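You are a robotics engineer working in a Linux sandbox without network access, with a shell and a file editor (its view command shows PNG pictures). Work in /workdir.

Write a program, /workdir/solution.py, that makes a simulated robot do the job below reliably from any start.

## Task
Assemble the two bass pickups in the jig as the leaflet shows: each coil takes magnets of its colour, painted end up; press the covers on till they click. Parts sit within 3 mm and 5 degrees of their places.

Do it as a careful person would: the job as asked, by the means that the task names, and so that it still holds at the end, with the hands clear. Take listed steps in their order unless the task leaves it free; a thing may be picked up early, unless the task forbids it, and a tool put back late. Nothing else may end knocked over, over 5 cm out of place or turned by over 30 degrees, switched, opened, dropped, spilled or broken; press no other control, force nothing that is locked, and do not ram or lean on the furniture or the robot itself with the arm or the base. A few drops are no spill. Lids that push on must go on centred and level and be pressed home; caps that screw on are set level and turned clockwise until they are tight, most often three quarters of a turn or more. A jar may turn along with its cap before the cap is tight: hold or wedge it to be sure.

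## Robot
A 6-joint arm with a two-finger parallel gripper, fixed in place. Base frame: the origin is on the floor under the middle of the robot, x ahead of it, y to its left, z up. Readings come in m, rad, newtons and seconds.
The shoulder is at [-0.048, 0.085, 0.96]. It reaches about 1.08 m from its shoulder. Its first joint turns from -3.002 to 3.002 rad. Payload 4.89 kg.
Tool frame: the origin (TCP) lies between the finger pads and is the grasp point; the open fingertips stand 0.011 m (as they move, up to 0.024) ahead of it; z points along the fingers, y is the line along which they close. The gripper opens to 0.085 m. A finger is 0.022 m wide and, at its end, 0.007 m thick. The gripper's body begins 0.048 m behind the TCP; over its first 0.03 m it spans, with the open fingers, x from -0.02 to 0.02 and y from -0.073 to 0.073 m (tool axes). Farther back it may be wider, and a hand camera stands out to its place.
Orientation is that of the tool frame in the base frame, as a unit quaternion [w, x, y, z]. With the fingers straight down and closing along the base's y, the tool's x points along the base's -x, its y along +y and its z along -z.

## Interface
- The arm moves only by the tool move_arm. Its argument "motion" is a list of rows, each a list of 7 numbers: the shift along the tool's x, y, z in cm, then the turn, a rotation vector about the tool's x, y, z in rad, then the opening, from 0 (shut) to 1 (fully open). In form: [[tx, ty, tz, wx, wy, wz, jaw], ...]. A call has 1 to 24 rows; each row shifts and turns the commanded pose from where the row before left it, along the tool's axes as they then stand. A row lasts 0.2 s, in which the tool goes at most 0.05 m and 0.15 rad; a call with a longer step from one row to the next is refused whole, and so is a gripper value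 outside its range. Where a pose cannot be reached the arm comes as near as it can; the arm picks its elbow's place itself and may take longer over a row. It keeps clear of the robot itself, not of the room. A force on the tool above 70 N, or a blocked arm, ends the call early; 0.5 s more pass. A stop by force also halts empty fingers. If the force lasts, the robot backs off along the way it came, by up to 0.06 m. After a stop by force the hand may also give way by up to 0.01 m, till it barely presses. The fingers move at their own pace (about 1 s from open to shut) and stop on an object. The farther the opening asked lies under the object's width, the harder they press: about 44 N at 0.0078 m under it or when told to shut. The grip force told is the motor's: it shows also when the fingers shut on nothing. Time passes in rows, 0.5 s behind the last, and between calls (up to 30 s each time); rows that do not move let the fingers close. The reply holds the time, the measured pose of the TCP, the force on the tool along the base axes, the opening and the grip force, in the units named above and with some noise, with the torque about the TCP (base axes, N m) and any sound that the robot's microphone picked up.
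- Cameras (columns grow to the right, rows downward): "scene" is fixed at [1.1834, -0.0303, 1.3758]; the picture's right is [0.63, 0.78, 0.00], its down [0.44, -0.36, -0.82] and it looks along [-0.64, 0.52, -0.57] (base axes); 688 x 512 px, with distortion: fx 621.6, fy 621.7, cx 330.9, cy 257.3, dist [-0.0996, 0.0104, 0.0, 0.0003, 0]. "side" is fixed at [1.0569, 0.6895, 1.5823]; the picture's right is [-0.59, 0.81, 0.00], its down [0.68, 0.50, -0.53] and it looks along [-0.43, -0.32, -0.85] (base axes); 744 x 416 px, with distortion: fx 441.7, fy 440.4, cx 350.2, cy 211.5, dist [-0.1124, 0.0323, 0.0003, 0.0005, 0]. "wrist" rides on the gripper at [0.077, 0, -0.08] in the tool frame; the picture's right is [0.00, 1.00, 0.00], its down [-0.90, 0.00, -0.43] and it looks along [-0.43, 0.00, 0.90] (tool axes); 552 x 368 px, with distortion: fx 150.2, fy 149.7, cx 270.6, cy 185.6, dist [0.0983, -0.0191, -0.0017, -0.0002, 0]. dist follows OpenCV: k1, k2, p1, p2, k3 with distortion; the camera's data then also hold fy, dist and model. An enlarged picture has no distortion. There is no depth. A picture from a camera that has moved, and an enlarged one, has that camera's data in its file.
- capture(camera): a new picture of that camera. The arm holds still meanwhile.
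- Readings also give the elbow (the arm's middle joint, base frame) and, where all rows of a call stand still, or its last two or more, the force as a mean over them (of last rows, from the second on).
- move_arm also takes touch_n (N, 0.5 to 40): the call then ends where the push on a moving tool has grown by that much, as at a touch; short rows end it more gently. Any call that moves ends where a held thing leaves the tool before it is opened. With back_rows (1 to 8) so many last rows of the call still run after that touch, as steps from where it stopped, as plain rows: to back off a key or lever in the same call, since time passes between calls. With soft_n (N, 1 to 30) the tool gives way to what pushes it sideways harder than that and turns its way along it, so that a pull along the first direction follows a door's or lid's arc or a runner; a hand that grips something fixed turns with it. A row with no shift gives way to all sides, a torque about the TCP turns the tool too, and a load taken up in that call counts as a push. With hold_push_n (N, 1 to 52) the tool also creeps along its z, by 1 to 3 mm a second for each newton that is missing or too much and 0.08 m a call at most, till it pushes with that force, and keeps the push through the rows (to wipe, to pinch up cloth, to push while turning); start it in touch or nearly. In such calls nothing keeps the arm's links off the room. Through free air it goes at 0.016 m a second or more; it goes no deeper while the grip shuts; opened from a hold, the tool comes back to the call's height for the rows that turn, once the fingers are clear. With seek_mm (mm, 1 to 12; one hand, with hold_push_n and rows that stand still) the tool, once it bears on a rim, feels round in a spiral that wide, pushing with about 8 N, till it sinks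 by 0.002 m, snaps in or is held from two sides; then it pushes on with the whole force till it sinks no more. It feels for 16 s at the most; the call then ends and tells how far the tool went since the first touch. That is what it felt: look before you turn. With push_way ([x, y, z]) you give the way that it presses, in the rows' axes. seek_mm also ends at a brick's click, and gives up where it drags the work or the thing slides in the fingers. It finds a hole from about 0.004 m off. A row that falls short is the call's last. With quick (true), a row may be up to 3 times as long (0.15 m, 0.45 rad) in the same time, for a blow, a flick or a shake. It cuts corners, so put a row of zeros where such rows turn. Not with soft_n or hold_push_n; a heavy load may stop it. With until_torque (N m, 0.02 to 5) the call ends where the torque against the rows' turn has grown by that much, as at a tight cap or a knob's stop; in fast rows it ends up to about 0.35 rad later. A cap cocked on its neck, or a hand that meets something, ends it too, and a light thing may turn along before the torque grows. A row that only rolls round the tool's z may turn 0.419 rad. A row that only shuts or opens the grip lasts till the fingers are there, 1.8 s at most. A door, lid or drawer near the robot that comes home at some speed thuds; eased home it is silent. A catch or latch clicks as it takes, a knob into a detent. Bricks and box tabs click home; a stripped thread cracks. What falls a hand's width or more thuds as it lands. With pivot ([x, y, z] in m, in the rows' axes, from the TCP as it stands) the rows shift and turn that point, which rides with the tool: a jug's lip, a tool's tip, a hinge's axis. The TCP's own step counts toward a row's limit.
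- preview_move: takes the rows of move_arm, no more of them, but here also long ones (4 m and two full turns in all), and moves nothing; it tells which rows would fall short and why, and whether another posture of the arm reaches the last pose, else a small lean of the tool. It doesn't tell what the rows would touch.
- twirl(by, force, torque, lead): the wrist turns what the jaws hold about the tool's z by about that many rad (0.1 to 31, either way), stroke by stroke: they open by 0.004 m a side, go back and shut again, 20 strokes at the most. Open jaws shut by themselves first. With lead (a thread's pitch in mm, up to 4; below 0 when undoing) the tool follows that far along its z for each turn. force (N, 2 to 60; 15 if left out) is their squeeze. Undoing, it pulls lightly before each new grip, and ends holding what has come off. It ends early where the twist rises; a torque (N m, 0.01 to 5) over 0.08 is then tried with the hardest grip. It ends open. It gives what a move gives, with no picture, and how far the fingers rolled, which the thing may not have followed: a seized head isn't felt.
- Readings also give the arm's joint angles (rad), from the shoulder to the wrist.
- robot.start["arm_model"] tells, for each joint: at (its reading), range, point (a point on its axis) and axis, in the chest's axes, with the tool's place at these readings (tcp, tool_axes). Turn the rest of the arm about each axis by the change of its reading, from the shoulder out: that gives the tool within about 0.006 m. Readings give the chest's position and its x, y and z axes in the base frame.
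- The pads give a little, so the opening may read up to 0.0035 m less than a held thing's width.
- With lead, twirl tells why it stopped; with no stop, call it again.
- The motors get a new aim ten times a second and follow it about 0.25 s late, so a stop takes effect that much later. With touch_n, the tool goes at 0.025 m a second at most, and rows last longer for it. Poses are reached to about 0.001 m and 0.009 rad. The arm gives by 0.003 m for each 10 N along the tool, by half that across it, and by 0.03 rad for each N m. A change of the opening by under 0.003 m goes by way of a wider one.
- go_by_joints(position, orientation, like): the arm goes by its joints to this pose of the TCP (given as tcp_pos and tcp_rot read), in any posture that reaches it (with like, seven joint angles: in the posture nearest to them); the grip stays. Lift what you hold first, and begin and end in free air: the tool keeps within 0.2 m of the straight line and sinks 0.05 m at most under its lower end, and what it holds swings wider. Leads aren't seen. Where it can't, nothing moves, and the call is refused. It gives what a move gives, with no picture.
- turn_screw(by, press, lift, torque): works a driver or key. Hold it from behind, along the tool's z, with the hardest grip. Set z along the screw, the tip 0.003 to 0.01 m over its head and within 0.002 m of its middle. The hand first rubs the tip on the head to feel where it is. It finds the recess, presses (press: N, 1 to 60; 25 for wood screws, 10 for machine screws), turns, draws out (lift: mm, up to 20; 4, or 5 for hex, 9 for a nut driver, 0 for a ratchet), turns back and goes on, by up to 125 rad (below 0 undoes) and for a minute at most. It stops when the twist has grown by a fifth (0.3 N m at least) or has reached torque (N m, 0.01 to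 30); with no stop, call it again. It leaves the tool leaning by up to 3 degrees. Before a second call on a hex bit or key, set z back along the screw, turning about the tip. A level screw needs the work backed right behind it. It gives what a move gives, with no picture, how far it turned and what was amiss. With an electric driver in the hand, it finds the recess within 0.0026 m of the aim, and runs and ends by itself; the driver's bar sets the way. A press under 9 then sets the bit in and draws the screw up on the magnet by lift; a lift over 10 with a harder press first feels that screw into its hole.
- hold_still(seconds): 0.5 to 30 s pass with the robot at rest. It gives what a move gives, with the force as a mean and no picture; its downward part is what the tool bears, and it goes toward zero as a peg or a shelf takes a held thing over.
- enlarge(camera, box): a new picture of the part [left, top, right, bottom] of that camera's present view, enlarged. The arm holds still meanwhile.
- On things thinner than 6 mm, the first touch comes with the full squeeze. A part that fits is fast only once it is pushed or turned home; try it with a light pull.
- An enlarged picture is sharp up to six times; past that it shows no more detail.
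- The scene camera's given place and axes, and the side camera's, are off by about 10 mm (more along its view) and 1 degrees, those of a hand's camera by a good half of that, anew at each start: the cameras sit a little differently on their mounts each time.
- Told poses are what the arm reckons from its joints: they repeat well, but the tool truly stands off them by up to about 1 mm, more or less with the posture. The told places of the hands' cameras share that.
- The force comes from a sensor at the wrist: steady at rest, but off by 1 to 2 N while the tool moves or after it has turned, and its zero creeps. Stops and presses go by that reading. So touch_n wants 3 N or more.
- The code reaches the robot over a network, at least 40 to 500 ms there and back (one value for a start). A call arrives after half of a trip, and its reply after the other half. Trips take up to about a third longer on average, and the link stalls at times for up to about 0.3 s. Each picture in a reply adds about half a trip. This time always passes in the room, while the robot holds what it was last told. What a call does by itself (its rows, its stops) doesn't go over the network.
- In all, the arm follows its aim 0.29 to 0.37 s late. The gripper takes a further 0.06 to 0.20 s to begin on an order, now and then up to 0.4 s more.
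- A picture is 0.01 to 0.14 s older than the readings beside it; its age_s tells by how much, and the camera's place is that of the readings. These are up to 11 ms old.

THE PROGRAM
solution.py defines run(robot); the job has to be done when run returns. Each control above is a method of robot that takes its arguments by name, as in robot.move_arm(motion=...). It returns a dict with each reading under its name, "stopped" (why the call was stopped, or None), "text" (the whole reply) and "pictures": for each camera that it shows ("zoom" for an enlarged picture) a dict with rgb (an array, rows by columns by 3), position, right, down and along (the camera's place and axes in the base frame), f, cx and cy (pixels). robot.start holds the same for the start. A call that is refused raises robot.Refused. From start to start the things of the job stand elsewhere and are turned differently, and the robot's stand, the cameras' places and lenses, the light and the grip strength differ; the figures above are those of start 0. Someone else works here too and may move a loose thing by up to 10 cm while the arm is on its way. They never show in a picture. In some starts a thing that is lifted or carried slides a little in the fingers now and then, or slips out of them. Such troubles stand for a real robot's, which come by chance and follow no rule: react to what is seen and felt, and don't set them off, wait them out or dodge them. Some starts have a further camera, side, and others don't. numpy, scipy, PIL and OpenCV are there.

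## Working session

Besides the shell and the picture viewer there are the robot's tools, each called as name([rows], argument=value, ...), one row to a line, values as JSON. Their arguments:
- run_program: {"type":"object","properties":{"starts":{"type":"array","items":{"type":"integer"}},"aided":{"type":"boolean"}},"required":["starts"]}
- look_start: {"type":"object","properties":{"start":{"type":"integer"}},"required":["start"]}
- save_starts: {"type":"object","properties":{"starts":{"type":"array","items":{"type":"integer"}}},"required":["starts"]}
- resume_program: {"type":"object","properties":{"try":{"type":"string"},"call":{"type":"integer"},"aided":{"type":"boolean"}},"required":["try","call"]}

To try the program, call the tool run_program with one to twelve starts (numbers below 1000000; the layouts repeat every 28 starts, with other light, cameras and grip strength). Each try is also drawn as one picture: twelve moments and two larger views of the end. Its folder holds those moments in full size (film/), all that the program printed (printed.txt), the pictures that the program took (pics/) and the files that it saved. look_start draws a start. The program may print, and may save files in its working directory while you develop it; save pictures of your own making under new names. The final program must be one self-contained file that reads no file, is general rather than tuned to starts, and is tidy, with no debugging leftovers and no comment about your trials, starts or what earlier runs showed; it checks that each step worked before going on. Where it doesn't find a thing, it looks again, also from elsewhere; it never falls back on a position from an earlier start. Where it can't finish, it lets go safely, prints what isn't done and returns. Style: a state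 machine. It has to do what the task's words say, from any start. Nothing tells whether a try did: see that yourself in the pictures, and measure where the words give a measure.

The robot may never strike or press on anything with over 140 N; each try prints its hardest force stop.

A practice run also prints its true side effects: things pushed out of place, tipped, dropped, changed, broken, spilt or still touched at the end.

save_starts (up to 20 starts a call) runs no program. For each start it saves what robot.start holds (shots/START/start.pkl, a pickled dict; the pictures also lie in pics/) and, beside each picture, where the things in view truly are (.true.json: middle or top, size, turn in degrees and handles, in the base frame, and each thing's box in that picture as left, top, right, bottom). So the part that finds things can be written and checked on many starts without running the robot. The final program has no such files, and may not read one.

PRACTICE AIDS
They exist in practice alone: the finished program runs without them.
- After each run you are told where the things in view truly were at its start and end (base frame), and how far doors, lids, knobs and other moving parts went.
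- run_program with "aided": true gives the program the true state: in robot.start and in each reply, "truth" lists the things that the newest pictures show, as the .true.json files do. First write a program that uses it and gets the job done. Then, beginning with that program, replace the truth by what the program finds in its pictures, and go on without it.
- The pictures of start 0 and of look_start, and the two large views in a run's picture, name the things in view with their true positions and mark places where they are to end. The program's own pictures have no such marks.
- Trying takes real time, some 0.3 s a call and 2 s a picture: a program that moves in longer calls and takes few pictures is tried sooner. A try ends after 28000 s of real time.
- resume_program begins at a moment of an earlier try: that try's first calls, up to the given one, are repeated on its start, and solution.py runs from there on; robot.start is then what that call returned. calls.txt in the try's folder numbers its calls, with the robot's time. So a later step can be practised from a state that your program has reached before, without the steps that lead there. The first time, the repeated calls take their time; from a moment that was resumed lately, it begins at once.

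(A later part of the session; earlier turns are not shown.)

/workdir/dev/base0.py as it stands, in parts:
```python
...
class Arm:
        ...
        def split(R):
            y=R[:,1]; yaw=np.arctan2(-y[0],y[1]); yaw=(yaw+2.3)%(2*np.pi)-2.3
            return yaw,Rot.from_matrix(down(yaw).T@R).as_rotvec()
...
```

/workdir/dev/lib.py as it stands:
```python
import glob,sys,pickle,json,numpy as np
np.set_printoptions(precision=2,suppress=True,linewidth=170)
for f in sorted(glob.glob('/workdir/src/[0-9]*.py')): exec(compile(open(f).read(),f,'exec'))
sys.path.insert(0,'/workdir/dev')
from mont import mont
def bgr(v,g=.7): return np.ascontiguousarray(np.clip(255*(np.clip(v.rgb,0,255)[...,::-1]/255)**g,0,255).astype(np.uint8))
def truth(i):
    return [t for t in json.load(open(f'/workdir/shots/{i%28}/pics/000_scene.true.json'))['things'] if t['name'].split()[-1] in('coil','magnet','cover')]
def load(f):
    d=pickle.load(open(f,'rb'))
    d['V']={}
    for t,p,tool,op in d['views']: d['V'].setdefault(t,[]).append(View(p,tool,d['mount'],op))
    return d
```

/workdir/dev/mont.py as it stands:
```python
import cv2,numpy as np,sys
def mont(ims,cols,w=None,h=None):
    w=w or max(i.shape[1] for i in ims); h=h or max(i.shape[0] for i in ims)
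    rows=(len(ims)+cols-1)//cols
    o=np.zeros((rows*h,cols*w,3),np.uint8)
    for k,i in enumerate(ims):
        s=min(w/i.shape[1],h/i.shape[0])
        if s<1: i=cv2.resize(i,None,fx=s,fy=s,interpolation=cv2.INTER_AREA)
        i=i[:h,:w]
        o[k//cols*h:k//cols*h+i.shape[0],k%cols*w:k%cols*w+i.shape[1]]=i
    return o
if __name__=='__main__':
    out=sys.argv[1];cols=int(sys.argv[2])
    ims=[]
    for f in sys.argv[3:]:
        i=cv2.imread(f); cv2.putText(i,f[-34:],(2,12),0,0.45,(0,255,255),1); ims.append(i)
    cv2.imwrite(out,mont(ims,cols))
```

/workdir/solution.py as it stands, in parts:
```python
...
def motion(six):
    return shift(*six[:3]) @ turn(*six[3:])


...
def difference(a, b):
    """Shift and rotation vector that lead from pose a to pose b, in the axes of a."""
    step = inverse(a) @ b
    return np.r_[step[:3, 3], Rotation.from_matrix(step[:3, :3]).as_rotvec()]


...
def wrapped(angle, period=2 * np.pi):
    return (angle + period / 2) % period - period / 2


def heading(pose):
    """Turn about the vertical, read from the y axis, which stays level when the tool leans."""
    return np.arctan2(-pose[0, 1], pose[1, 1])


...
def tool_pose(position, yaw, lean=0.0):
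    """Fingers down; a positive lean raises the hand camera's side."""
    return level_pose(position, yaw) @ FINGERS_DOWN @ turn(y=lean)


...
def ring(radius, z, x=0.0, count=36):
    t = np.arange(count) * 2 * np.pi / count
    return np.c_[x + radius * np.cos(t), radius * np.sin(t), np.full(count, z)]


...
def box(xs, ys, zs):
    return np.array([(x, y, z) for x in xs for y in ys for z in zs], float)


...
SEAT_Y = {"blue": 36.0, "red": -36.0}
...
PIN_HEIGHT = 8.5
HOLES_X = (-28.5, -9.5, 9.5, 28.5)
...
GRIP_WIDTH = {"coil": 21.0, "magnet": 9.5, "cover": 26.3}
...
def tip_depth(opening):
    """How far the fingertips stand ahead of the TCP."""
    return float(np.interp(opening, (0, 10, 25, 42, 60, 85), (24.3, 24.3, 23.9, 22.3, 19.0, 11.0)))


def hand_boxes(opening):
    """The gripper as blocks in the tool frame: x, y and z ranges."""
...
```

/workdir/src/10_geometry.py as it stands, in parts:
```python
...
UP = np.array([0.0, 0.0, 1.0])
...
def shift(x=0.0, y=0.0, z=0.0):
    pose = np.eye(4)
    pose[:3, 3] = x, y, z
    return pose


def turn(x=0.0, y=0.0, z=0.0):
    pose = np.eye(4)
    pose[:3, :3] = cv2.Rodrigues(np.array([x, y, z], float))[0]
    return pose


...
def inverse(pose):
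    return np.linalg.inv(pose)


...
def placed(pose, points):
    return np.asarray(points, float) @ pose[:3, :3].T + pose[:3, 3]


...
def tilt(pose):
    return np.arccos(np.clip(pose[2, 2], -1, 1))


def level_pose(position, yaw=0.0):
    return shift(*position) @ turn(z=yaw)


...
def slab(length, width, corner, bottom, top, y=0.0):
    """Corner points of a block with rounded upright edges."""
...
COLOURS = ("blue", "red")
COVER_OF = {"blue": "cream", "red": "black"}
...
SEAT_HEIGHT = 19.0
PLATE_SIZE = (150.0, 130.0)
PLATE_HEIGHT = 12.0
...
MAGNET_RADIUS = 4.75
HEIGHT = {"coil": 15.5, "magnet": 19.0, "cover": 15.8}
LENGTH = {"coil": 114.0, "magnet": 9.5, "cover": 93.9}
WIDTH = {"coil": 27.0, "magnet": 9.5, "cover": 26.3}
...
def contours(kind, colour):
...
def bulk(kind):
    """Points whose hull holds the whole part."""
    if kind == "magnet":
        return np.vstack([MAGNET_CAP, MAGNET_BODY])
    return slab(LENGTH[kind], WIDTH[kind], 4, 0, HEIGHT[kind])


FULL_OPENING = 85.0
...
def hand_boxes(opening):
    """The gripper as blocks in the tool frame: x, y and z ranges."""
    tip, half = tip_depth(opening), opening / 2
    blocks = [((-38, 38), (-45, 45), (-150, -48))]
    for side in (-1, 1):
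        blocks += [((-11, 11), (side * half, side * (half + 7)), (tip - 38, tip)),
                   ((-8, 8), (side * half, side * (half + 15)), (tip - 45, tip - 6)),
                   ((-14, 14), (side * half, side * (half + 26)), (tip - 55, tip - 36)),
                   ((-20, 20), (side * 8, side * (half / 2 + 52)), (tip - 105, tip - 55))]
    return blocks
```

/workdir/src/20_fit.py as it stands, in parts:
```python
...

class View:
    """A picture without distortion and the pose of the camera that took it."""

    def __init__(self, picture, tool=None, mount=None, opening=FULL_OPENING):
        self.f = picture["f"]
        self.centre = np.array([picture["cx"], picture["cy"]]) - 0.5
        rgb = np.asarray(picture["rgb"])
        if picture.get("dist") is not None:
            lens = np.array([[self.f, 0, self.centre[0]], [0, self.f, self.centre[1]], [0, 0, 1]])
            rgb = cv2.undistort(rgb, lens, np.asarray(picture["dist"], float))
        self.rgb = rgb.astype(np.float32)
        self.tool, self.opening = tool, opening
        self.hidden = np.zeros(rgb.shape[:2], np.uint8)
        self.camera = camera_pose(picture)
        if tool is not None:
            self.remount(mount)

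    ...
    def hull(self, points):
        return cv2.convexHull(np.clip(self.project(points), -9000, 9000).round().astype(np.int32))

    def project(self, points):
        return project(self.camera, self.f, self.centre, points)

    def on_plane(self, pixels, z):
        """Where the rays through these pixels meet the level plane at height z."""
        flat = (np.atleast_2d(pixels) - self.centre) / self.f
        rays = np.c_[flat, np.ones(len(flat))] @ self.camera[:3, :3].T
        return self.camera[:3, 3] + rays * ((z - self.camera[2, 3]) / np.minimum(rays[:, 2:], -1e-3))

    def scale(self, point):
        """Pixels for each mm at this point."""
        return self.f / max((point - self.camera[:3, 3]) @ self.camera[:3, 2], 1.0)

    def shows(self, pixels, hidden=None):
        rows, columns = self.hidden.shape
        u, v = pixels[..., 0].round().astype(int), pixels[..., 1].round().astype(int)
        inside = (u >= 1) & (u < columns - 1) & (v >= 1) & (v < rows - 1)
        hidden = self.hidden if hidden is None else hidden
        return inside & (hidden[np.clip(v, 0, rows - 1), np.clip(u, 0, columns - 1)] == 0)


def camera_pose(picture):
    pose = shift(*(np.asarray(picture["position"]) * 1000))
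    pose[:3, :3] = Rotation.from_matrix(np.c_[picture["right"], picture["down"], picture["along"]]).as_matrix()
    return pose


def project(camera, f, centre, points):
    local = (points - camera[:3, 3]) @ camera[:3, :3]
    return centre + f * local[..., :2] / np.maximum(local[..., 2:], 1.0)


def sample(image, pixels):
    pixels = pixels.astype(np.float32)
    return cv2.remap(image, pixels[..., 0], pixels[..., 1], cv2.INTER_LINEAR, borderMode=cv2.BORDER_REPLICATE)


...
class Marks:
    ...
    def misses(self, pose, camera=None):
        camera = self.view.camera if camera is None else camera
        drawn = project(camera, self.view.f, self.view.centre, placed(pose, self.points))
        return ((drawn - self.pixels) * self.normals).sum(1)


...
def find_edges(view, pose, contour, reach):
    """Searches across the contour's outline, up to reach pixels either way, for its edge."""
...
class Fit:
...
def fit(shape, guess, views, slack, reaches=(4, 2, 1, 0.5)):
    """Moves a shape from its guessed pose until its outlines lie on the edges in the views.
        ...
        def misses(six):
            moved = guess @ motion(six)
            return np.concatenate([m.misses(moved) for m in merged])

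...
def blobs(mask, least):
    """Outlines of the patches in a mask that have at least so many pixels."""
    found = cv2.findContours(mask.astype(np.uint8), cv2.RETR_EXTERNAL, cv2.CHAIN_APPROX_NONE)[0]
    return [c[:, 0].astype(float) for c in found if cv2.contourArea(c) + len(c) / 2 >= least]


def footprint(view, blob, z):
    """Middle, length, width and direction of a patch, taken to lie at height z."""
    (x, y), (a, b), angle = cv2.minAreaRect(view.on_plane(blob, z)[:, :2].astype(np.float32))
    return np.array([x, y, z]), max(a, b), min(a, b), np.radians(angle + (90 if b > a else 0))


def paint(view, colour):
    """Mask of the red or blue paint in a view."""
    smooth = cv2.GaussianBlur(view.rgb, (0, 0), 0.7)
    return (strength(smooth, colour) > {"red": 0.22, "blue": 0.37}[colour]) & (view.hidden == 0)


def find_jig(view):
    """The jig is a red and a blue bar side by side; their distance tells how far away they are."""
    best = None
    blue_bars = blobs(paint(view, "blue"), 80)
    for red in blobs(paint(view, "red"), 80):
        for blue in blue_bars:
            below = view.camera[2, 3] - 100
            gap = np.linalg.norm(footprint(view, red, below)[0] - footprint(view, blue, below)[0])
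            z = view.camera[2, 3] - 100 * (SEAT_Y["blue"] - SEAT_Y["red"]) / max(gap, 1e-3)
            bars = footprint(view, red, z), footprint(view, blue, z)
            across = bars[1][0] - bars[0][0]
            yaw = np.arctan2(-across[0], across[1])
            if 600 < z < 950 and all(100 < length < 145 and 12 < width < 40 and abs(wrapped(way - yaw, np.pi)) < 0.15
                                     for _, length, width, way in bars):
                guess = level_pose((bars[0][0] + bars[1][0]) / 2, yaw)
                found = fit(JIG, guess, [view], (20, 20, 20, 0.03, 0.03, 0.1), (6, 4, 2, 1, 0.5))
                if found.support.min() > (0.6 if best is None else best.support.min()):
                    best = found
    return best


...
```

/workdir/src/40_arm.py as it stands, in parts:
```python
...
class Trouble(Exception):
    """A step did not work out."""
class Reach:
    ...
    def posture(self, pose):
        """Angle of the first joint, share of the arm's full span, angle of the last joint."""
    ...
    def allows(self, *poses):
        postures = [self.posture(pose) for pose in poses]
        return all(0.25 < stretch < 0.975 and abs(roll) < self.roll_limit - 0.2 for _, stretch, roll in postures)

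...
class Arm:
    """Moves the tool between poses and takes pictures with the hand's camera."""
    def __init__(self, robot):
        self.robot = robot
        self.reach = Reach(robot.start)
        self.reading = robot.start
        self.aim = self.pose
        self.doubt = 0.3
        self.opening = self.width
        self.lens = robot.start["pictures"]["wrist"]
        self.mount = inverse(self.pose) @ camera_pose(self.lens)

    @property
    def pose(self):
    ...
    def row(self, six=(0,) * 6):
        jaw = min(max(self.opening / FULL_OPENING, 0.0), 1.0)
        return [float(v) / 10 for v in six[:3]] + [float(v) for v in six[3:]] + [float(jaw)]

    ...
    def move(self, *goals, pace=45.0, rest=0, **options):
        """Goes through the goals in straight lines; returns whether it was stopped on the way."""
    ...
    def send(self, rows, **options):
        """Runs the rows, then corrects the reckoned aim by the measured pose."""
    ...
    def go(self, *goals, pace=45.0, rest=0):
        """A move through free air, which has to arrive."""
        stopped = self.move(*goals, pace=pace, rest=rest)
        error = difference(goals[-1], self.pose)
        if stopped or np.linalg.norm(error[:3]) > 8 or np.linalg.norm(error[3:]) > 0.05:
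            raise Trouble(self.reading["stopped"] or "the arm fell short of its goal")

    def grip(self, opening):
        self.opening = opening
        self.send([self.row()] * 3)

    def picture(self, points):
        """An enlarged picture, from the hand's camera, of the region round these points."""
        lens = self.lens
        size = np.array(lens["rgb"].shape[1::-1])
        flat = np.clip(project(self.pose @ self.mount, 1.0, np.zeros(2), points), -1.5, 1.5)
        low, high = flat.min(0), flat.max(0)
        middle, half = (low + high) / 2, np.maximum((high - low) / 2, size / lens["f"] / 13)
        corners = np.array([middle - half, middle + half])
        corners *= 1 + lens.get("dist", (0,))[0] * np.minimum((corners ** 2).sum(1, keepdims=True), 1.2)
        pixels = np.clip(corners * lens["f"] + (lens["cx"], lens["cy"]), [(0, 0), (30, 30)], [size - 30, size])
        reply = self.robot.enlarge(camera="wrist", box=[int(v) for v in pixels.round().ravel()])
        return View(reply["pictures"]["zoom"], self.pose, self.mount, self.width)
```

```bash
cd /workdir; python - <<'E'
s=open('src/20_fit.py').read()
s=s.replace('''class View:
    """A picture without distortion and the pose of the camera that took it."""

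    def __init__(self, picture, tool=None, mount=None, opening=FULL_OPENING):''','''TABLE_HUE = np.array([0.22, 0.11], np.float32)


def hue(rgb):
    """Blue against red and blue against green, as logarithms."""
    return np.log((rgb[..., 2:] + 6) / (rgb[..., :2] + 6))


def white_balance(picture):
    """Channel gains that give the blue-grey table, the commonest bluish thing, its usual hue."""
    rgb = cv2.GaussianBlur(np.asarray(picture["rgb"], np.float32), (0, 0), 1.5).reshape(-1, 3)
    hues = hue(rgb[(rgb[:, 2] > 50) & (rgb[:, 2] < 190)])
    hues = hues[(hues[:, 0] > 0.04) & (hues[:, 0] < 0.6) & (hues[:, 1] > 0)]
    if len(hues) < 2000:
        return np.ones(3, np.float32)
    return np.r_[np.exp(np.median(hues, 0) - TABLE_HUE), 1].astype(np.float32)


class View:
    """A picture without distortion or colour cast, and the pose of the camera that took it."""

    def __init__(self, picture, gains, tool=None, mount=None, opening=FULL_OPENING):''')
s=s.replace("self.rgb = rgb.astype(np.float32)\n","self.rgb = rgb.astype(np.float32) * gains\n")
i=s.index("def paint(");j=s.index("def find_jig(")
s=s[:i]+'''def mask(view, tone):
    """The pixels of a view that have a tone."""
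    rgb = cv2.GaussianBlur(view.rgb, (0, 0), 0.7 if tone in COLOURS else 1.2)
    over_red, over_green = np.moveaxis(hue(rgb) - TABLE_HUE, -1, 0)
    redness, light = over_green - over_red, rgb.max(-1)
    if tone == "red":
        found = (redness > 0.5) & (over_green > -0.15 - 0.3 * redness)
    elif tone == "blue":
        found = (over_red > 0.2) & (over_green > 0.13)
    elif tone == "cream":
        found = (over_green < -0.24) & (redness < 0.28) & (light > 60)
    elif tone == "wood":
        found = (over_green < -0.4) & (redness > 0.28) & (light > 50)
    elif tone == "black":
        found = (light < 100) & (over_red < -0.1) & (over_red > -0.45)
    else:
        found = (np.abs(over_red) < 0.09) & (np.abs(over_green) < 0.06) & (light > 35)
    return found & (view.hidden == 0)


'''+s[j:]
s=s.replace('paint(view','mask(view')
open('src/20_fit.py','w').write(s)
s=open('src/40_arm.py').read()
s=s.replace('''        self.mount = inverse(self.pose) @ camera_pose(self.lens)
''','''        self.mount = inverse(self.pose) @ camera_pose(self.lens)
        self.gains = None
''')
s=s.replace('''        return View(reply["pictures"]["zoom"], self.pose, self.mount, self.width)''','''        if self.gains is None:
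            self.gains = white_balance(reply["pictures"]["zoom"])
        return View(reply["pictures"]["zoom"], self.gains, self.pose, self.mount, self.width)''')
open('src/40_arm.py','w').write(s)
s=open('src/10_geometry.py').read()
s=s.replace('''        blocks += [((-11, 11), (side * half, side * (half + 7)), (tip - 38, tip)),
                   ((-8, 8), (side * half, side * (half + 15)), (tip - 45, tip - 6)),
                   ((-14, 14), (side * half, side * (half + 26)), (tip - 55, tip - 36)),
                   ((-20, 20), (side * 8, side * (half / 2 + 52)), (tip - 105, tip - 55))]''','''        blocks += [((-11, 11), (side * half, side * (half + 7)), (tip - 38, tip)),
                   ((-8, 8), (side * half, side * (half + 14)), (tip - 45, tip - 7)),
                   ((-14, 14), (side * half, side * (half + 25)), (tip - 55, tip - 36)),
                   ((-20, 20), (side * 8, side * (half / 2 + 52)), (tip - 105, tip - 55))]''')
open('src/10_geometry.py','w').write(s)
s=open('dev/lib.py').read()
s=s.replace("    d['V']={}\n","    d['V']={}; g=white_balance(d['views'][-1][1])\n").replace("View(p,tool","View(p,g,tool")
open('dev/lib.py','w').write(s)
E
cat > src/30_find.py <<'E'
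# ---------------------------------------------------------------- finding the loose parts

@dataclass(eq=False)
class Part:
    kind: str
    colour: str
    pose: np.ndarray
    support: float = 1.0

    @property
    def name(self):
        return f"{self.colour} {self.kind}"

    @property
    def middle(self):
        return placed(self.pose, (0, 0, HEIGHT[self.kind] / 2))

    @property
    def points(self):
        return placed(self.pose, bulk(self.kind))

    @property
    def upright(self):
        return tilt(self.pose) < 0.4


def grid(centre, radius, cell, z):
    span = np.arange(-radius, radius + cell / 2, cell)
    x, y = np.meshgrid(centre[0] + span, centre[1] + span)
    return np.stack([x, y, np.full_like(x, z)], -1)


def votes(views, masks, points):
    """For each point: in how many views it falls on the mask, and how many views show it."""
    hits, seen = np.zeros((2,) + points.shape[:-1], np.float32)
    for view, marked in zip(views, masks):
        pixels = view.project(points)
        shown = view.shows(pixels)
        hits += sample(marked.astype(np.float32), pixels) * shown
        seen += shown
    return hits, seen


def find_rectangles(views, tone, size, centre, radius, z, count=3):
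    """Poses of the likeliest level rectangles of this tone and size at height z."""
    cell = 2.0
    points = grid(centre, radius + size[0] / 2, cell, z)
    hits, seen = votes(views, [mask(view, tone) for view in views], points)
    share = hits / np.maximum(seen, 1)
    around = grid((0, 0), cell * (np.hypot(*size) // (2 * cell) + 5), cell, 0)
    yaws = np.arange(36) * np.pi / 36
    scores = []
    for yaw in yaws:
        beyond = (np.abs(placed(turn(z=-yaw), around)[..., :2]) - np.array(size) / 2).max(-1)
        inner, border = beyond < 0, (beyond > 1) & (beyond < 8)
        scores.append(cv2.filter2D(share, -1, inner / inner.sum() - border / border.sum(),
                                   borderType=cv2.BORDER_CONSTANT))
    best, way = np.max(scores, 0), np.argmax(scores, 0)
    poses = []
    while len(poses) < count and best.max() > 0.3:
        peak = np.unravel_index(best.argmax(), best.shape)
        poses.append(level_pose(points[peak], yaws[way[peak]]))
        best[np.linalg.norm(points - points[peak], axis=-1) < size[0] / 3] = 0
    return poses


def find_long_part(views, kind, colour, centre, radius, table):
    """The coil or cover of a colour that lies with its holes up, on the table or on something low."""
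    shape = contours(kind, colour)
    size = (88, 21) if kind == "coil" else (LENGTH[kind], WIDTH[kind])
    holes = np.array([contour.hole for contour in shape])
    best = None
    for foot in (table, table + 14, table + 28):
        for top in find_rectangles(views, colour, size, centre, radius, foot + HEIGHT[kind]):
            found = fit(shape[:1], top @ shift(z=-HEIGHT[kind]), views, (5, 5, 6, 0.1, 0.1, 0.1), (6, 4, 2))
            found = fit(shape, found.pose, views, (3, 3, 3, 0.1, 0.1, 0.05), (2, 1, 0.5))
            support = min(found.support[0], found.support[holes].mean() + 0.15)
            if support > (0.55 if best is None else best.support):
                best = Part(kind, colour, found.pose, support)
            if support > 0.75:
                return best
    return best


def find_caps(views, colour, centre, radius, table):
    """Places at which several views agree on a patch of paint as small as a magnet's end."""
    spots = []
    for view in views:
        patches = [b for b in blobs(mask(view, colour), 6) if 3.5 < footprint(view, b, table + 15)[1] < 22]
        spots.append(np.array([cv2.minAreaRect(b.astype(np.float32))[0] for b in patches]).reshape(-1, 2))
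    heights = table + np.arange(0, 60.0)
    caps = []
    for view, own in zip(views, spots):
        for spot in own:
            ray = np.vstack([view.on_plane(spot, z) for z in heights])
            gaps = np.array([np.linalg.norm(other.project(ray)[:, None] - theirs, axis=2).min(1) / other.scale(ray[15])
                             for other, theirs in zip(views, spots) if len(theirs)])
            agreement = np.maximum(1 - (gaps / 3.5) ** 2, 0).sum(0)
            k = agreement.argmax()
            if agreement[k] > 1.4 and np.linalg.norm(ray[k, :2] - centre[:2]) < radius:
                caps.append((agreement[k], ray[k]))
    kept = []
    for _, cap in sorted(caps, key=lambda pair: -pair[0]):
        if all(np.linalg.norm((cap - other) * (1, 1, 0.3)) > 7 for other in kept):
            kept.append(cap)
    return kept


def magnet_guesses(views, cap, table):
    """Poses that a magnet may have whose painted end is seen here."""
    poses = []
    if cap[2] > table + 9:
        poses.append(shift(*cap) @ shift(z=-17))
    lying = [shift(*cap[:2], max(cap[2], table + MAGNET_RADIUS)) @ turn(z=yaw) @ turn(y=np.pi / 2) @ shift(z=-17)
             for yaw in np.arange(24) * np.pi / 12]
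    body = contours("magnet", "any")[1]

    def edges(pose):
        marks = [find_edges(view, pose, body, 2 * view.scale(cap)) for view in views]
        return sum((np.abs(m.misses(pose)) < 1.2 * m.view.scale(cap)).sum() for m in marks)

    yield from poses
    yield from sorted(lying, key=edges)[-3:]
    yield shift(*cap) @ turn(y=np.pi) @ shift(z=-17)


def find_magnets(views, colour, centre, radius, table):
    shape = contours("magnet", colour)
    magnets = []
    for cap in find_caps(views, colour, centre, radius, table):
        showing = [view for view in views if view.shows(view.project(cap))]
        best = None
        for guess in magnet_guesses(showing, cap, table):
            standing = abs(guess[2, 2]) > 0.5
            slack = (3, 3, 3, 0, 0, 0) if standing else (2, 3, 3, 0.2, 0.02, 0)
            found = fit(shape[:1] if standing else shape, guess, showing, slack, (3, 1.5))
            found = fit(shape, found.pose, showing, slack, (1, 0.5))
            support = found.support @ ((0.75, 0.25) if guess[2, 2] > 0.5 else (0.4, 0.6))
            if support > (0.55 if best is None else best.support):
                best = Part("magnet", colour, found.pose, support)
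            if support > 0.88:
                break
        if best is not None:
            magnets.append(best)
    return magnets


def find_parts(views, kind, colour, centre, radius, table):
    if kind == "magnet":
        return find_magnets(views, colour, centre, radius, table)
    part = find_long_part(views, kind, colour, centre, radius, table)
    return [] if part is None else [part]


KIT = ([("coil", colour) for colour in COLOURS] + [("magnet", colour) for colour in COLOURS]
       + [("cover", COVER_OF[colour]) for colour in COLOURS])
RACK_SIZE, RACK_HEIGHT = (160.0, 80.0), 9.0


class Terrain:
    """Heights of whatever stands round the jig, apart from the kit's loose parts.

    Space is free where some view sees the table through it.
    """
    CELL, RADIUS = 5.0, 420.0

    def __init__(self, views, jig, parts):
        self.table = jig[2, 3] - SEAT_HEIGHT
        self.points = grid(jig[:2, 3], self.RADIUS, self.CELL, self.table)
        boards = [(jig @ shift(z=-SEAT_HEIGHT), PLATE_SIZE, PLATE_HEIGHT)]
        for rack in find_rectangles(views, "wood", RACK_SIZE, jig[:2, 3], 260, self.table + RACK_HEIGHT, 1):
            boards.append((rack @ shift(z=-RACK_HEIGHT), RACK_SIZE, RACK_HEIGHT))
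        known = [part.points for part in parts]
        known += [placed(pose, slab(size[0] + 4, size[1] + 4, 1, 0, height)) for pose, size, height in boards]
        clear = []
        for view in views:
            marked = cv2.morphologyEx(mask(view, "table").astype(np.uint8), cv2.MORPH_OPEN, np.ones((4, 4)))
            for points in known:
                cv2.fillConvexPoly(marked, view.hull(points), 1)
            clear.append(cv2.morphologyEx(marked, cv2.MORPH_CLOSE, np.ones((9, 9))))
        self.height = np.zeros(self.points.shape[:2])
        for level in np.arange(2.0, 140, 8):
            hits, seen = votes(views, clear, self.points + level * UP)
            stands_on_something = self.height > level - 5
            self.height[(hits < 0.5) & (stands_on_something | ((seen > 1) & (level < 70)))] = level + 4
        for pose, size, height in boards:
            within = (np.abs(placed(inverse(pose), self.points)[..., :2]) < np.array(size) / 2).all(-1)
            self.height[within] = np.maximum(self.height[within], height)

    def under(self, points):
        """The terrain's height over the table below each point."""
        cells = ((points[..., :2] - self.points[0, 0, :2]) / self.CELL).round().astype(int)
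        cells = np.clip(cells, 0, len(self.height) - 1)
        return self.height[cells[..., 1], cells[..., 0]]


E
cat > dev/t5.py <<'E'
from lib import *
import time
ims=[]
for s in (28,44,49,55,22,6,11,4,9,20):
    d=load(f'runs/007_start{s}/data.pkl'); J=d['jig']; V=d['V']['sur']; tb=J[2,3]-19; t0=time.time()
    miss=sum(find_jig(v) is None for v in d['V']['cal'])
    parts=[p for k,c in KIT for p in find_parts(V,k,c,J[:3,3],380,tb)]
    t1=time.time();T=truth(s); err=[];sup=[]
    left=list(parts)
    for x in T:
        n=x['name'].split(); c=[p for p in left if p.kind==n[-1] and p.colour==n[0] and np.linalg.norm(p.middle[:2]-np.array(x['centre'][:2])*1000)<6]
        if not c: print('  MISSING',x['name'],x['centre']); continue
        p=c[0]; left.remove(p); err.append(p.middle-[0,0,tb-740]-np.array(x['centre'])*1000); sup.append(p.support)
        if x['tilt'] or not p.upright: print('  tilt',x['tilt'],x['yaw'],p.pose[:3,2],p.support)
    for p in left: print('  EXTRA',p.name,p.middle-[0,0,tb],p.support,p.upright)
    te=Terrain(V,J,parts)
    print(s,miss,np.abs(err).max(0),np.array(sup),round(t1-t0,1),round(time.time()-t1,1))
    im=cv2.applyColorMap((te.height*1.8).astype(np.uint8),cv2.COLORMAP_JET); im=cv2.resize(im,None,fx=2.5,fy=2.5,interpolation=0)
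    for p in parts: cv2.polylines(im,[cv2.convexHull(((p.points[:,:2]-te.points[0,0,:2])/2).astype(np.int32))],True,(255,255,255))
    ims.append(im[::-1][70:-40])
cv2.imwrite('dev/m1.png',mont(ims[:8],4))
E
python dev/t5.py
```

```text
28 0 [1.91 1.48 1.46] [0.61 0.87 1.   0.98 1.   0.93 0.82 0.9  0.88 1.   0.99 0.77] 4.8 0.6
  EXTRA red magnet [847.67 632.19  34.89] 0.5670454545454545 False
  EXTRA red magnet [860.93 631.51  37.12] 0.6160714285714286 False
  EXTRA red magnet [865.74 632.86  35.69] 0.5882352941176471 False
44 0 [1.17 0.82 0.69] [0.99 0.76 0.79 0.76 0.84 0.99 0.8  0.72 0.86 0.83 0.72 0.7 ] 9.0 0.6
  EXTRA red magnet [743.3  688.44  34.64] 0.8668896321070234 False
  EXTRA red magnet [766.9  703.98   5.29] 0.7878260869565217 False
  EXTRA red magnet [758.07 687.08  34.23] 0.7571428571428572 False
  EXTRA red magnet [785.77 698.96   4.67] 0.7593984962406015 False
  EXTRA red magnet [736.84 670.6   60.07] 0.6337662337662338 False
  EXTRA red magnet [773.25 686.4   34.08] 0.8207357859531773 False
  EXTRA red magnet [719.57 685.59  33.4 ] 0.7107692307692307 False
49 0 [0.88 1.21 1.94] [0.88 1.   1.   0.98 0.97 0.9  0.98 0.79 0.95 1.   0.74 0.74] 8.3 0.9
  tilt 90 26.0 [-0.24  0.97  0.  ] 0.7392857142857142
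55 0 [4.89 3.02 1.43] [0.76 1.   0.63 0.57 0.85 0.86 0.71 0.59 0.74 0.65 0.67 0.82] 6.9 0.5
  EXTRA red magnet [577.26 744.72  40.03] 0.6 False
  EXTRA red magnet [810.55 746.32  34.26] 0.6507177033492823 False
22 0 [0.46 0.5  1.27] [1.   1.   0.91 0.94 0.95 0.96 0.81 0.89 0.77 0.88 0.94 0.99] 3.1 0.5
  EXTRA red magnet [629.96 644.78  33.82] 0.85 False
  EXTRA red magnet [664.92 631.91  54.69] 0.5743589743589743 False
  EXTRA red magnet [677.98 631.97  54.3 ] 0.6470588235294117 False
  EXTRA red magnet [694.98 663.99   3.84] 0.5798611111111112 True
  EXTRA red magnet [412.7  646.4   34.01] 0.7793103448275862 False
  EXTRA red magnet [652.33 631.13  56.02] 0.5898989898989898 False
  EXTRA red magnet [779.94 447.07   7.92] 0.5583333333333333 False
6 0 [1.68 0.61 2.38] [0.99 1.   1.   1.   0.94 0.99 0.86 0.81 0.95 0.89 0.86 0.95] 3.7 0.5
  EXTRA red magnet [693.74 669.2   56.36] 0.65 False
  EXTRA red magnet [680.01 669.33  57.52] 0.7125 False
  EXTRA red magnet [708.77 689.86  34.49] 0.625 False
  EXTRA red magnet [678.22 682.19  34.11] 0.6336538461538461 False
11 0 [0.89 0.85 1.2 ] [0.83 1.   0.97 1.   1.   0.97 0.95 1.   1.   0.94 0.79 0.99] 3.2 0.5
4 0 [0.42 0.6  2.01] [0.75 0.98 1.   1.   1.   1.   0.98 1.   0.98 0.88 0.91 0.87] 4.4 0.5
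  EXTRA red magnet [781.28 646.51  34.54] 0.9333333333333333 False
  EXTRA red magnet [795.83 644.26  34.87] 0.9047619047619048 False
  EXTRA red magnet [758.64 649.27  29.24] 0.8 True
9 0 [0.72 1.04 1.56] [0.97 1.   1.   0.95 1.   0.99 0.86 0.91 0.95 0.89 0.99 0.98] 3.5 0.5
  EXTRA red magnet [587.07 711.53   1.75] 0.6543560606060607 True
  EXTRA red magnet [595.99 709.75  11.04] 0.7057894736842105 False
  EXTRA red magnet [554.42 691.98  35.52] 0.6305120167189132 False
  EXTRA red magnet [569.06 694.79  36.49] 0.8111278195488721 False
  EXTRA red magnet [606.79 695.44  27.38] 0.6049107142857143 True
20 0 [1.14 0.61 0.98] [0.99 1.   1.   1.   0.97 0.98 0.93 0.97 0.88 0.91 1.   0.96] 3.7 0.5
```

View /workdir/dev/m1.png

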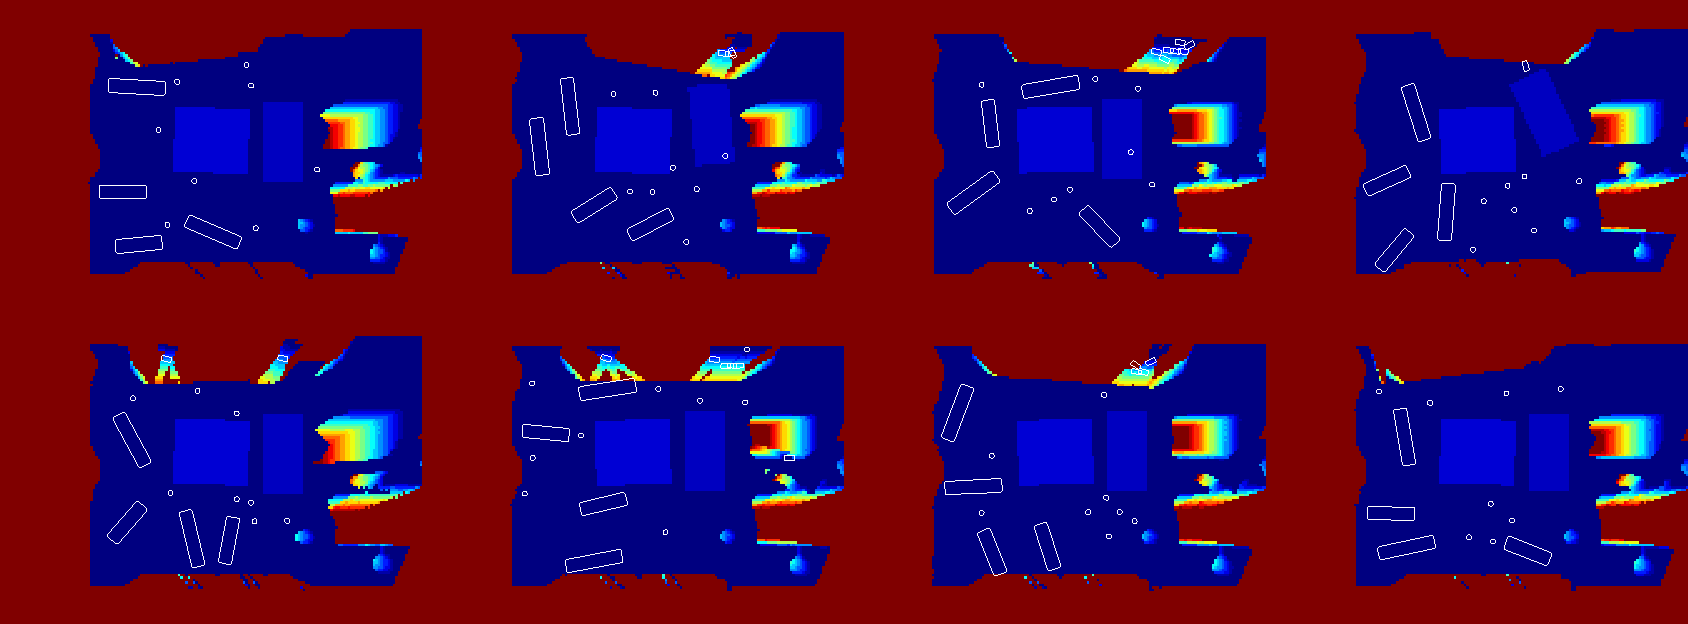

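```bash
cd /workdir; python - <<'E'
s=open('src/30_find.py').read()
s=s.replace('''def find_magnets(views, colour, centre, radius, table):
    shape = contours("magnet", colour)
    magnets = []
    for cap in find_caps(views, colour, centre, radius, table):
''','''def find_magnets(views, colour, centre, radius, terrain):
    shape, table = contours("magnet", colour), terrain.table
    magnets = []
    for cap in filter(terrain.on_open_ground, find_caps(views, colour, centre, radius, table)):
''')
s=s.replace('''def find_parts(views, kind, colour, centre, radius, table):
    if kind == "magnet":
        return find_magnets(views, colour, centre, radius, table)
    part = find_long_part(views, kind, colour, centre, radius, table)''','''def find_parts(views, kind, colour, centre, radius, terrain):
    if kind == "magnet":
        return find_magnets(views, colour, centre, radius, terrain)
    part = find_long_part(views, kind, colour, centre, radius, terrain.table)''')
s=s.rstrip()+'''

    def on_open_ground(self, point):
        """False for a spot on something tall, such as a drawing on the leaflet."""
        return (self.under(point + ring(22, 0)) <= PLATE_HEIGHT).mean() > 0.15


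'''
open('src/30_find.py','w').write(s)
s=open('src/40_arm.py').read()
s=s.replace('''    def grip(self''','''    def settle(self, goal, point=(0, 0, 0)):
        """Repeats a move until a point that rides on the tool is close to where it should be."""
        for _ in range(6):
            self.go(goal, rest=1)
            miss = placed(self.pose, point) - placed(goal, point)
            if np.linalg.norm(miss[..., :2], axis=-1).max() < 0.3:
                return
            self.aim = self.aim @ motion(difference(self.aim, self.pose) * 0.6)

    def feel(self, goal, force, pace=2.0):
        """Moves slowly toward the goal; returns whether something was touched on the way."""
        stopped = self.move(goal, pace=pace, touch_n=force)
        if stopped and "force" not in self.reading["stopped"]:
            raise Trouble(self.reading["stopped"])
        return stopped

    def within_reach(self, pose):
        """The pose, drawn toward the shoulder as far as the arm needs."""
        inward = np.r_[self.reach.shoulder[:2] - pose[:2, 3], 0]
        for share in np.arange(0, 0.6, 0.01):
            nearer = shift(*(inward * share)) @ pose
            if self.reach.allows(nearer):
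                return nearer
        raise Trouble("a pose is out of reach")

    def grip(self''')
open('src/40_arm.py','w').write(s)
E
cat > src/50_plan.py <<'E'
# ---------------------------------------------------------------- planning grasps

CAMERA_BOX = ((45, 105), (-25, 25), (-115, -58))
APPROACH_OPENING = {"coil": 33.0, "magnet": 20.0, "cover": 37.0}
TIP_HEIGHT = {"coil": 5.0, "magnet": 10.5, "cover": 5.0}
HOVER = 36.0


def hand_points(opening):
    """Points spread over the gripper and its camera, most densely at the fingertips."""
    points = []
    for block in hand_boxes(opening) + [CAMERA_BOX]:
        spacing = 4 if max(block[2]) > 0 else 16
        points.append(box(*(np.linspace(a, b, int(abs(b - a) / spacing) + 2) for a, b in block[:2]), block[2][1:]))
        points.append(box(*block[:2], np.linspace(*block[2], 6)))
    return np.vstack(points)


def gap_to(part, points):
    """Distance from the nearest of the points to a part."""
    local = placed(inverse(part.pose), points) - (0, 0, HEIGHT[part.kind] / 2)
    if part.kind == "magnet":
        local = np.c_[np.hypot(local[:, 0], local[:, 1]), np.zeros(len(local)), local[:, 2]]
    beyond = np.abs(local) - np.array([LENGTH[part.kind], WIDTH[part.kind], HEIGHT[part.kind]]) / 2
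    return (np.linalg.norm(np.maximum(beyond, 0), axis=1) + np.minimum(beyond.max(1), 0)).min()


def crowding(points, terrain, others):
    """A cost for how near these points of the hand come to other parts and to the terrain."""
    sunk = np.clip(terrain.under(points) + terrain.table - points[:, 2] + 2, 0, 10) * (terrain.under(points) > 0)
    low = points[:, 2] < terrain.table + 25
    near = [part for part in others if np.linalg.norm(points[::20] - part.middle, axis=1).min() < 90]
    return (5 * sunk[low].max(initial=0) + 10 * sunk.mean()
            + sum(max(10 - gap_to(part, points), 0) ** 3 / 5 for part in near))


def grasp_pose(part, yaw, lean=0.0, along=0.0):
    """Tool pose that holds an upright part; yaw is counted from the part's own x axis."""
    tips = part.pose @ tool_pose((along, 0, TIP_HEIGHT[part.kind] + 2 * abs(lean)), yaw, lean)
    return tips @ shift(x=np.clip(12 * lean, -4, 4), z=-tip_depth(GRIP_WIDTH[part.kind]))


def plan_grasp(part, reach, terrain, others):
    """The reachable grasp with the most room round the hand, leaning no more than it must."""
    hand = hand_points(APPROACH_OPENING[part.kind])
    if part.kind == "magnet":
        choices = [(yaw, 0.0) for yaw in np.arange(36) * np.pi / 18]
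    else:
        choices = [(yaw, along) for yaw in (0, np.pi) for along in (0, -10, 10, -20, 20, -30, 30)]
    best, least = None, np.inf
    for lean in sorted(np.radians(np.arange(-20, 41, 4)), key=abs):
        for yaw, along in choices:
            tool = grasp_pose(part, yaw, lean, along)
            cost = 100 * abs(lean) + abs(along) + abs(reach.posture(tool)[2])
            if cost < least and reach.allows(tool, shift(z=60) @ tool):
                cost += crowding(placed(tool, hand), terrain, others)
                if cost < least:
                    best, least = tool, cost
    if best is None:
        raise Trouble(f"the {part.name} is out of reach")
    return best, least


E
cat > src/60_job.py <<'E'
# ---------------------------------------------------------------- the job

@dataclass(eq=False)
class Step:
    """One part to be fitted; place is its pose on the seat of the jig."""
    kind: str
    colour: str
    seat: str
    place: np.ndarray
    done: bool = False
    tries: int = 0


def leaflet_steps():
    steps = [Step("coil", seat, seat, np.eye(4)) for seat in COLOURS]
    steps += [Step("magnet", seat, seat, shift(x, 0, 0)) for seat in COLOURS for x in HOLES_X]
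    return steps + [Step("cover", COVER_OF[seat], seat, shift(z=2)) for seat in COLOURS]


# Heading and lean of the tool, and where the jig then lies in the tool frame.
CALIBRATION_VIEWS = ((0.5, 0.0, (45, 0, 190)), (-0.3, -0.35, (35, 0, 90)), (0.6, 0.0, (45, 40, 75)),
                     (1.5, -0.3, (35, -45, 100)), (2.3, 0.0, (30, 0, 75)), (2.9, 0.4, (40, 0, 80)))
SURVEY_SPOTS = ((170, 60), (170, -130), (10, -130), (-150, -130), (-150, 60), (10, 60))
CARRY_HEIGHT = 50.0
SQUEEZE = 7.0


class Job:
    """The state machine: each state is a method that returns the next one, or None at the end."""

    def __init__(self, robot):
        self.robot = robot
        self.arm = Arm(robot)
        self.steps = leaflet_steps()
        self.jig = self.terrain = None
        self.loose = []
        self.step = self.part = self.tool = self.held = None

    def run(self):
        state = self.locate_jig
        while state is not None:
            try:
                state = state()
            except (Trouble, self.robot.Refused) as trouble:
                print(f"{state.__name__}: {trouble}")
                state = None

    @property
    def table(self):
        return self.jig[2, 3] - SEAT_HEIGHT

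    def place_of(self, step):
        return self.jig @ shift(y=SEAT_Y[step.seat]) @ step.place

    def others(self):
        fitted = [Part(step.kind, step.colour, self.place_of(step)) for step in self.steps if step.done]
        return [part for part in self.loose if part is not self.part] + fitted

    def travel(self, goal, rest=1):
        """Up, across above everything low, and down to the goal."""
        arm = self.arm
        lowest = hand_points(arm.opening)
        if self.held is not None:
            lowest = np.vstack([lowest, placed(self.held, bulk(self.part.kind))])
        ends = [shift(z=max(self.table + CARRY_HEIGHT - placed(pose, lowest)[:, 2].min(), 0)) @ pose
                for pose in (arm.aim, goal)]
        arm.go(*ends, goal, rest=rest, pace=45 if self.held is None else 25)

    def locate_jig(self):
        picture = self.robot.start["pictures"]["scene"]
        self.jig = find_jig(View(picture, white_balance(picture))).pose
        return self.calibrate

    def calibrate(self):
        arm = self.arm
        sightings = []
        for yaw, lean, offset in CALIBRATION_VIEWS:
            pose = arm.within_reach(tool_pose(self.jig[:3, 3], yaw, lean) @ inverse(shift(*offset)))
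            arm.go(shift(z=max(pose[2, 3] - arm.aim[2, 3], 0)) @ arm.aim, pose, rest=2)
            if arm.gains is None:
                arm.picture(self.jig[:3, 3] + ring(200, 0))
            sighting = find_jig(arm.picture(self.jig[:3, 3] + ring(82 if sightings else 115, 0)))
            if sighting is not None:
                sightings.append(sighting)
                self.jig = sighting.pose
        arm.mount, self.jig, scatter = calibrate(arm.mount, sightings)
        log("cal", len(sightings), self.jig[:3, 3], heading(self.jig) * 1000, scatter, arm.mount[:3, 3])
        return self.survey

    def survey(self):
        arm = self.arm
        views = []
        for spot in SURVEY_SPOTS:
            centre = placed(self.jig, (*spot, -SEAT_HEIGHT))
            self.travel(arm.within_reach(tool_pose(centre, heading(self.jig) + np.pi / 2) @ shift(-52, 0, -200)))
            views.append(arm.picture(placed(self.jig @ shift(*spot), box((-190, 190), (-135, 135), (-SEAT_HEIGHT,)))))
        centre = self.jig[:3, 3]
        found = [find_long_part(views, kind, colour, centre, 380, self.table) for kind, colour in KIT if kind != "magnet"]
        found = [part for part in found if part is not None]
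        terrain = Terrain(views, self.jig, found)
        found += [magnet for colour in COLOURS for magnet in find_magnets(views, colour, centre, 400, terrain)]
        self.terrain = Terrain(views, self.jig, found)
        self.loose = found
        log("survey", [(p.name, p.middle, round(p.support, 2), p.upright) for p in found])
        return self.choose

    def choose(self):
        self.step = next((step for step in self.steps if not step.done), None)
        if self.step is None:
            return self.finish
        options = []
        for self.part in self.loose:
            if (self.part.kind, self.part.colour) == (self.step.kind, self.step.colour):
                options.append((*plan_grasp(self.part, self.arm.reach, self.terrain, self.others()), self.part))
        self.tool, cost, self.part = min(options, key=lambda option: option[1])
        log("choose", self.part.name, self.part.middle, "cost", cost, "yaw", heading(self.tool), "lean", np.degrees(np.pi - tilt(self.tool)))
        return self.examine

    def examine(self):
        arm, part = self.arm, self.part
        arm.opening = APPROACH_OPENING[part.kind]
        side = np.sign(placed(inverse(self.tool), self.jig[:3, 3])[1])
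        views = []
        for pose, margin in ((shift(z=HOVER + 60) @ self.tool @ shift(y=35 * side), 40), (shift(z=HOVER) @ self.tool, 8)):
            self.travel(arm.within_reach(pose), rest=2)
            views.append(arm.picture(np.vstack([part.points + offset for offset in ring(margin, 0, count=8)])))
        found = find_parts(views, part.kind, part.colour, part.middle, 20, self.terrain)
        seen = found[0]
        log("examine", seen.middle, seen.middle - part.middle, "foot", seen.pose[2, 3] - self.table, "tilt", tilt(seen.pose), seen.support)
        flat = level_pose(seen.pose[:3, 3], heading(seen.pose))
        if abs(flat[2, 3] - self.table) < 1.5:
            flat[2, 3] = self.table
        part.pose = fit(contours(part.kind, part.colour), flat, views[1:], (2, 2, 0.2, 0, 0, 0.05), (1.5, 0.7, 0.4)).pose
        self.tool = plan_grasp(part, arm.reach, self.terrain, self.others())[0]
        return self.grasp

    def grasp(self):
        arm, part = self.arm, self.part
        arm.go(shift(z=HOVER) @ self.tool, shift(z=18) @ self.tool)
        if arm.feel(self.tool, 8, pace=5):
            raise Trouble("the fingers met something on their way down")
        arm.grip(GRIP_WIDTH[part.kind] - SQUEEZE)
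        log("grasp", arm.width, arm.reading["grip_force"], arm.force)
        self.held = inverse(arm.pose) @ part.pose
        log(" held", self.held[:3, 3])
        self.held[1, 3] = 0
        return self.carry

    def tool_for(self, place):
        """The tool pose that brings the held part to its place, the fingers across the coil."""
        held = self.held
        if self.part.kind == "magnet":
            held = held @ turn(z=heading(inverse(held)))
        tools = [place @ turn(z=yaw) @ inverse(held) for yaw in (0, np.pi)]
        tools = [tool for tool in tools if self.arm.reach.allows(tool, shift(z=45) @ tool)]
        return min(tools, key=lambda tool: abs(self.arm.reach.yaw(tool) - self.arm.reach.yaw(self.arm.aim)))

    def carry(self):
        arm, part = self.arm, self.part
        place = self.place_of(self.step)
        self.travel(shift(z=26) @ self.tool_for(place), rest=2)
        pose = arm.pose @ self.held
        view = arm.picture(np.vstack([placed(pose, bulk(part.kind)) + offset for offset in ring(6, 0, count=8)]))
        slack = (0.5, 0.5, 0.5, 0.02, 0.02, 0) if part.kind == "magnet" else (2, 1, 2, 0.03, 0.05, 0.02)
        found = fit(contours(part.kind, part.colour), pose, [view], slack, (2, 1, 0.5))
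        seen = inverse(arm.pose) @ found.pose
        log(" inhand", seen[:3, 3] - self.held[:3, 3], self.held[:3, :3] @ difference(self.held, seen)[3:] * 57.3, found.support, arm.width)
        show(view, found)
        if part.kind != "magnet":
            self.held = seen
        return self.insert

    def insert(self):
        arm, part = self.arm, self.part
        place = self.place_of(self.step)
        tool = self.tool_for(place)
        rim = {"coil": PIN_HEIGHT, "magnet": 15.5, "cover": 13.5}[part.kind]
        ends = placed(self.held, [(x, 0, 0) for x in ((0,) if part.kind == "magnet" else (-45, 45))])
        arm.settle(shift(z=rim + 2) @ tool, ends)
        log(" settled", (placed(arm.pose, ends) - placed(tool, ends)).ravel(), arm.force)
        touched = arm.feel(shift(z=7 + 11 * np.sin(tilt(tool)) if part.kind == "magnet" else -2) @ tool, 6, pace=1.5)
        log(" down", touched, (placed(arm.pose, ends) - placed(tool, ends)).ravel(), arm.force, arm.reading.get("sound"))
        if part.kind != "magnet":
            for push in (10, 20):
                arm.send([arm.row()] * 4, hold_push_n=push)
                log(" push", push, (placed(arm.pose, ends) - placed(tool, ends)).ravel(), arm.force, arm.reading["stopped"])
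        arm.grip(GRIP_WIDTH[part.kind] + 8)
        self.held = None
        self.loose.remove(part)
        self.step.done = True
        self.inspect()
        top = place @ shift(z=HEIGHT[part.kind])
        yaw = heading(place) + (np.pi if abs(wrapped(heading(tool) - heading(place))) > 1.5 else 0)
        arm.grip(0.5 if part.kind != "cover" else 13)
        goal = tool_pose(top[:3, 3] + UP * tip_depth(arm.opening), yaw)
        arm.go(shift(z=11) @ goal)
        log(" free", arm.force)
        arm.feel(shift(z=-3) @ goal, 5, pace=1.5)
        log(" touch", arm.pose[2, 3] - goal[2, 3], arm.force)
        for push in (8, 20) if part.kind != "cover" else (10, 20, 30, 45):
            arm.send([arm.row()] * 5, hold_push_n=push)
            log(" press", push, arm.pose[2, 3] - goal[2, 3], arm.force, arm.reading["stopped"])
        self.inspect()
        return self.choose

    def inspect(self):
        arm, part = self.arm, self.part
        place = self.place_of(self.step)
        arm.move(shift(z=30) @ arm.aim, rest=2)
        view = arm.picture(np.vstack([placed(place, bulk(part.kind)) + offset for offset in ring(10, 0, count=8)]))
        shape = contours(part.kind, part.colour)
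        found = fit(shape[:1] if part.kind != "coil" else shape, place, [view], (0.05, 0.2, 5, 0, 0, 0) if part.kind == "magnet" else (1, 1, 3, .05, .05, .02))
        log(" inspect", difference(place, found.pose) * [1, 1, 1, 57.3, 57.3, 57.3], found.support)
        show(view, found)

    def finish(self):
        self.arm.go(shift(z=100) @ self.arm.aim)


def run(robot):
    Job(robot).run()
E
cat > dev/tail.py <<'E'


# ---- development only
import pickle as _pk, traceback as _tb
np.set_printoptions(precision=2, suppress=True, linewidth=250, legacy='1.25')
_views = []; _job = [None]; _n = [0]; _out = open('log.txt', 'w'); _calls = [0]
def log(*a):
    _out.write(f"[{_calls[0]}] " + " ".join(f"{x:.2f}" if isinstance(x, float) else str(x) for x in a) + "\n"); _out.flush()
_print = print
def print(*a):
    log("PRINT", *a); _print(*a)
def show(view, found):
    im = np.ascontiguousarray(np.clip(255 * (np.clip(view.rgb, 0, 255)[..., ::-1] / 255) ** .7, 0, 255).astype(np.uint8))
    im[cv2.Canny(view.hidden * 255, 1, 1) > 0] = (255, 0, 255)
    for m in found.marks:
        if m.view is view:
            for p, e in zip(m.pixels, m.misses(found.pose)):
                cv2.circle(im, tuple(int(v) for v in p.round()), 1, (0, 255, 0) if abs(e) < 1 else (0, 255, 255), -1)
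    _n[0] += 1; cv2.imwrite(f"dbg_{_calls[0]:03d}_{_n[0]}.jpg", im)
_pic = Arm.picture
def _picture(self, points):
    v = _pic(self, points)
    _views.append((_calls[0], dict(rgb=np.clip(v.rgb / self.gains + .5, 0, 255).astype(np.uint8), f=v.f, cx=v.centre[0] + .5, cy=v.centre[1] + .5, position=[0, 0, 0], right=[1, 0, 0], down=[0, 1, 0], along=[0, 0, 1]), v.tool, v.opening, None if _job[0].held is None else _job[0].held.copy()))
    return v
Arm.picture = _picture
class _Spy:
    def __init__(s, r): s._r = r
    def __getattr__(s, k):
        f = getattr(s._r, k)
        if k in ('start', 'Refused'): return f
        def g(**kw):
            _calls[0] += 1
            r = f(**kw)
            extra = {a: b for a, b in r.items() if a not in ('text', 'clock', 'tcp_pos', 'tcp_rot', 'force', 'wrist_torque', 'gripper_width', 'grip_force', 'joint angles', 'elbow', 'chest position', 'chest axes', 'truth', 'pictures') and not a.startswith('joints allow') and b and 'as much as was asked' not in str(b)}
            if extra: log("   >>", extra)
            return r
        return g
def run(robot):
    job = _job[0] = Job(_Spy(robot))
    try: job.run()
    except Exception: print(_tb.format_exc())
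    _pk.dump(dict(jig=job.jig, mount=job.arm.mount, gains=job.arm.gains, views=_views), open('data.pkl', 'wb'))
E
cat >> dev/lib.py <<'E'
def load2(f):
    d=pickle.load(open(f+'/data.pkl','rb'))
    d['V']={t:View(p,d['gains'],tool,d['mount'],op) for t,p,tool,op,h in d['views']}; d['H']={t:h for t,p,tool,op,h in d['views']}
    return d
E
echo 'cat src/[0-9]*.py dev/tail.py > solution.py; cd /tmp && python -c "import ast;ast.parse(open(\"/workdir/solution.py\").read())"' > build.sh; sh build.sh
```

```text
(no output)
```

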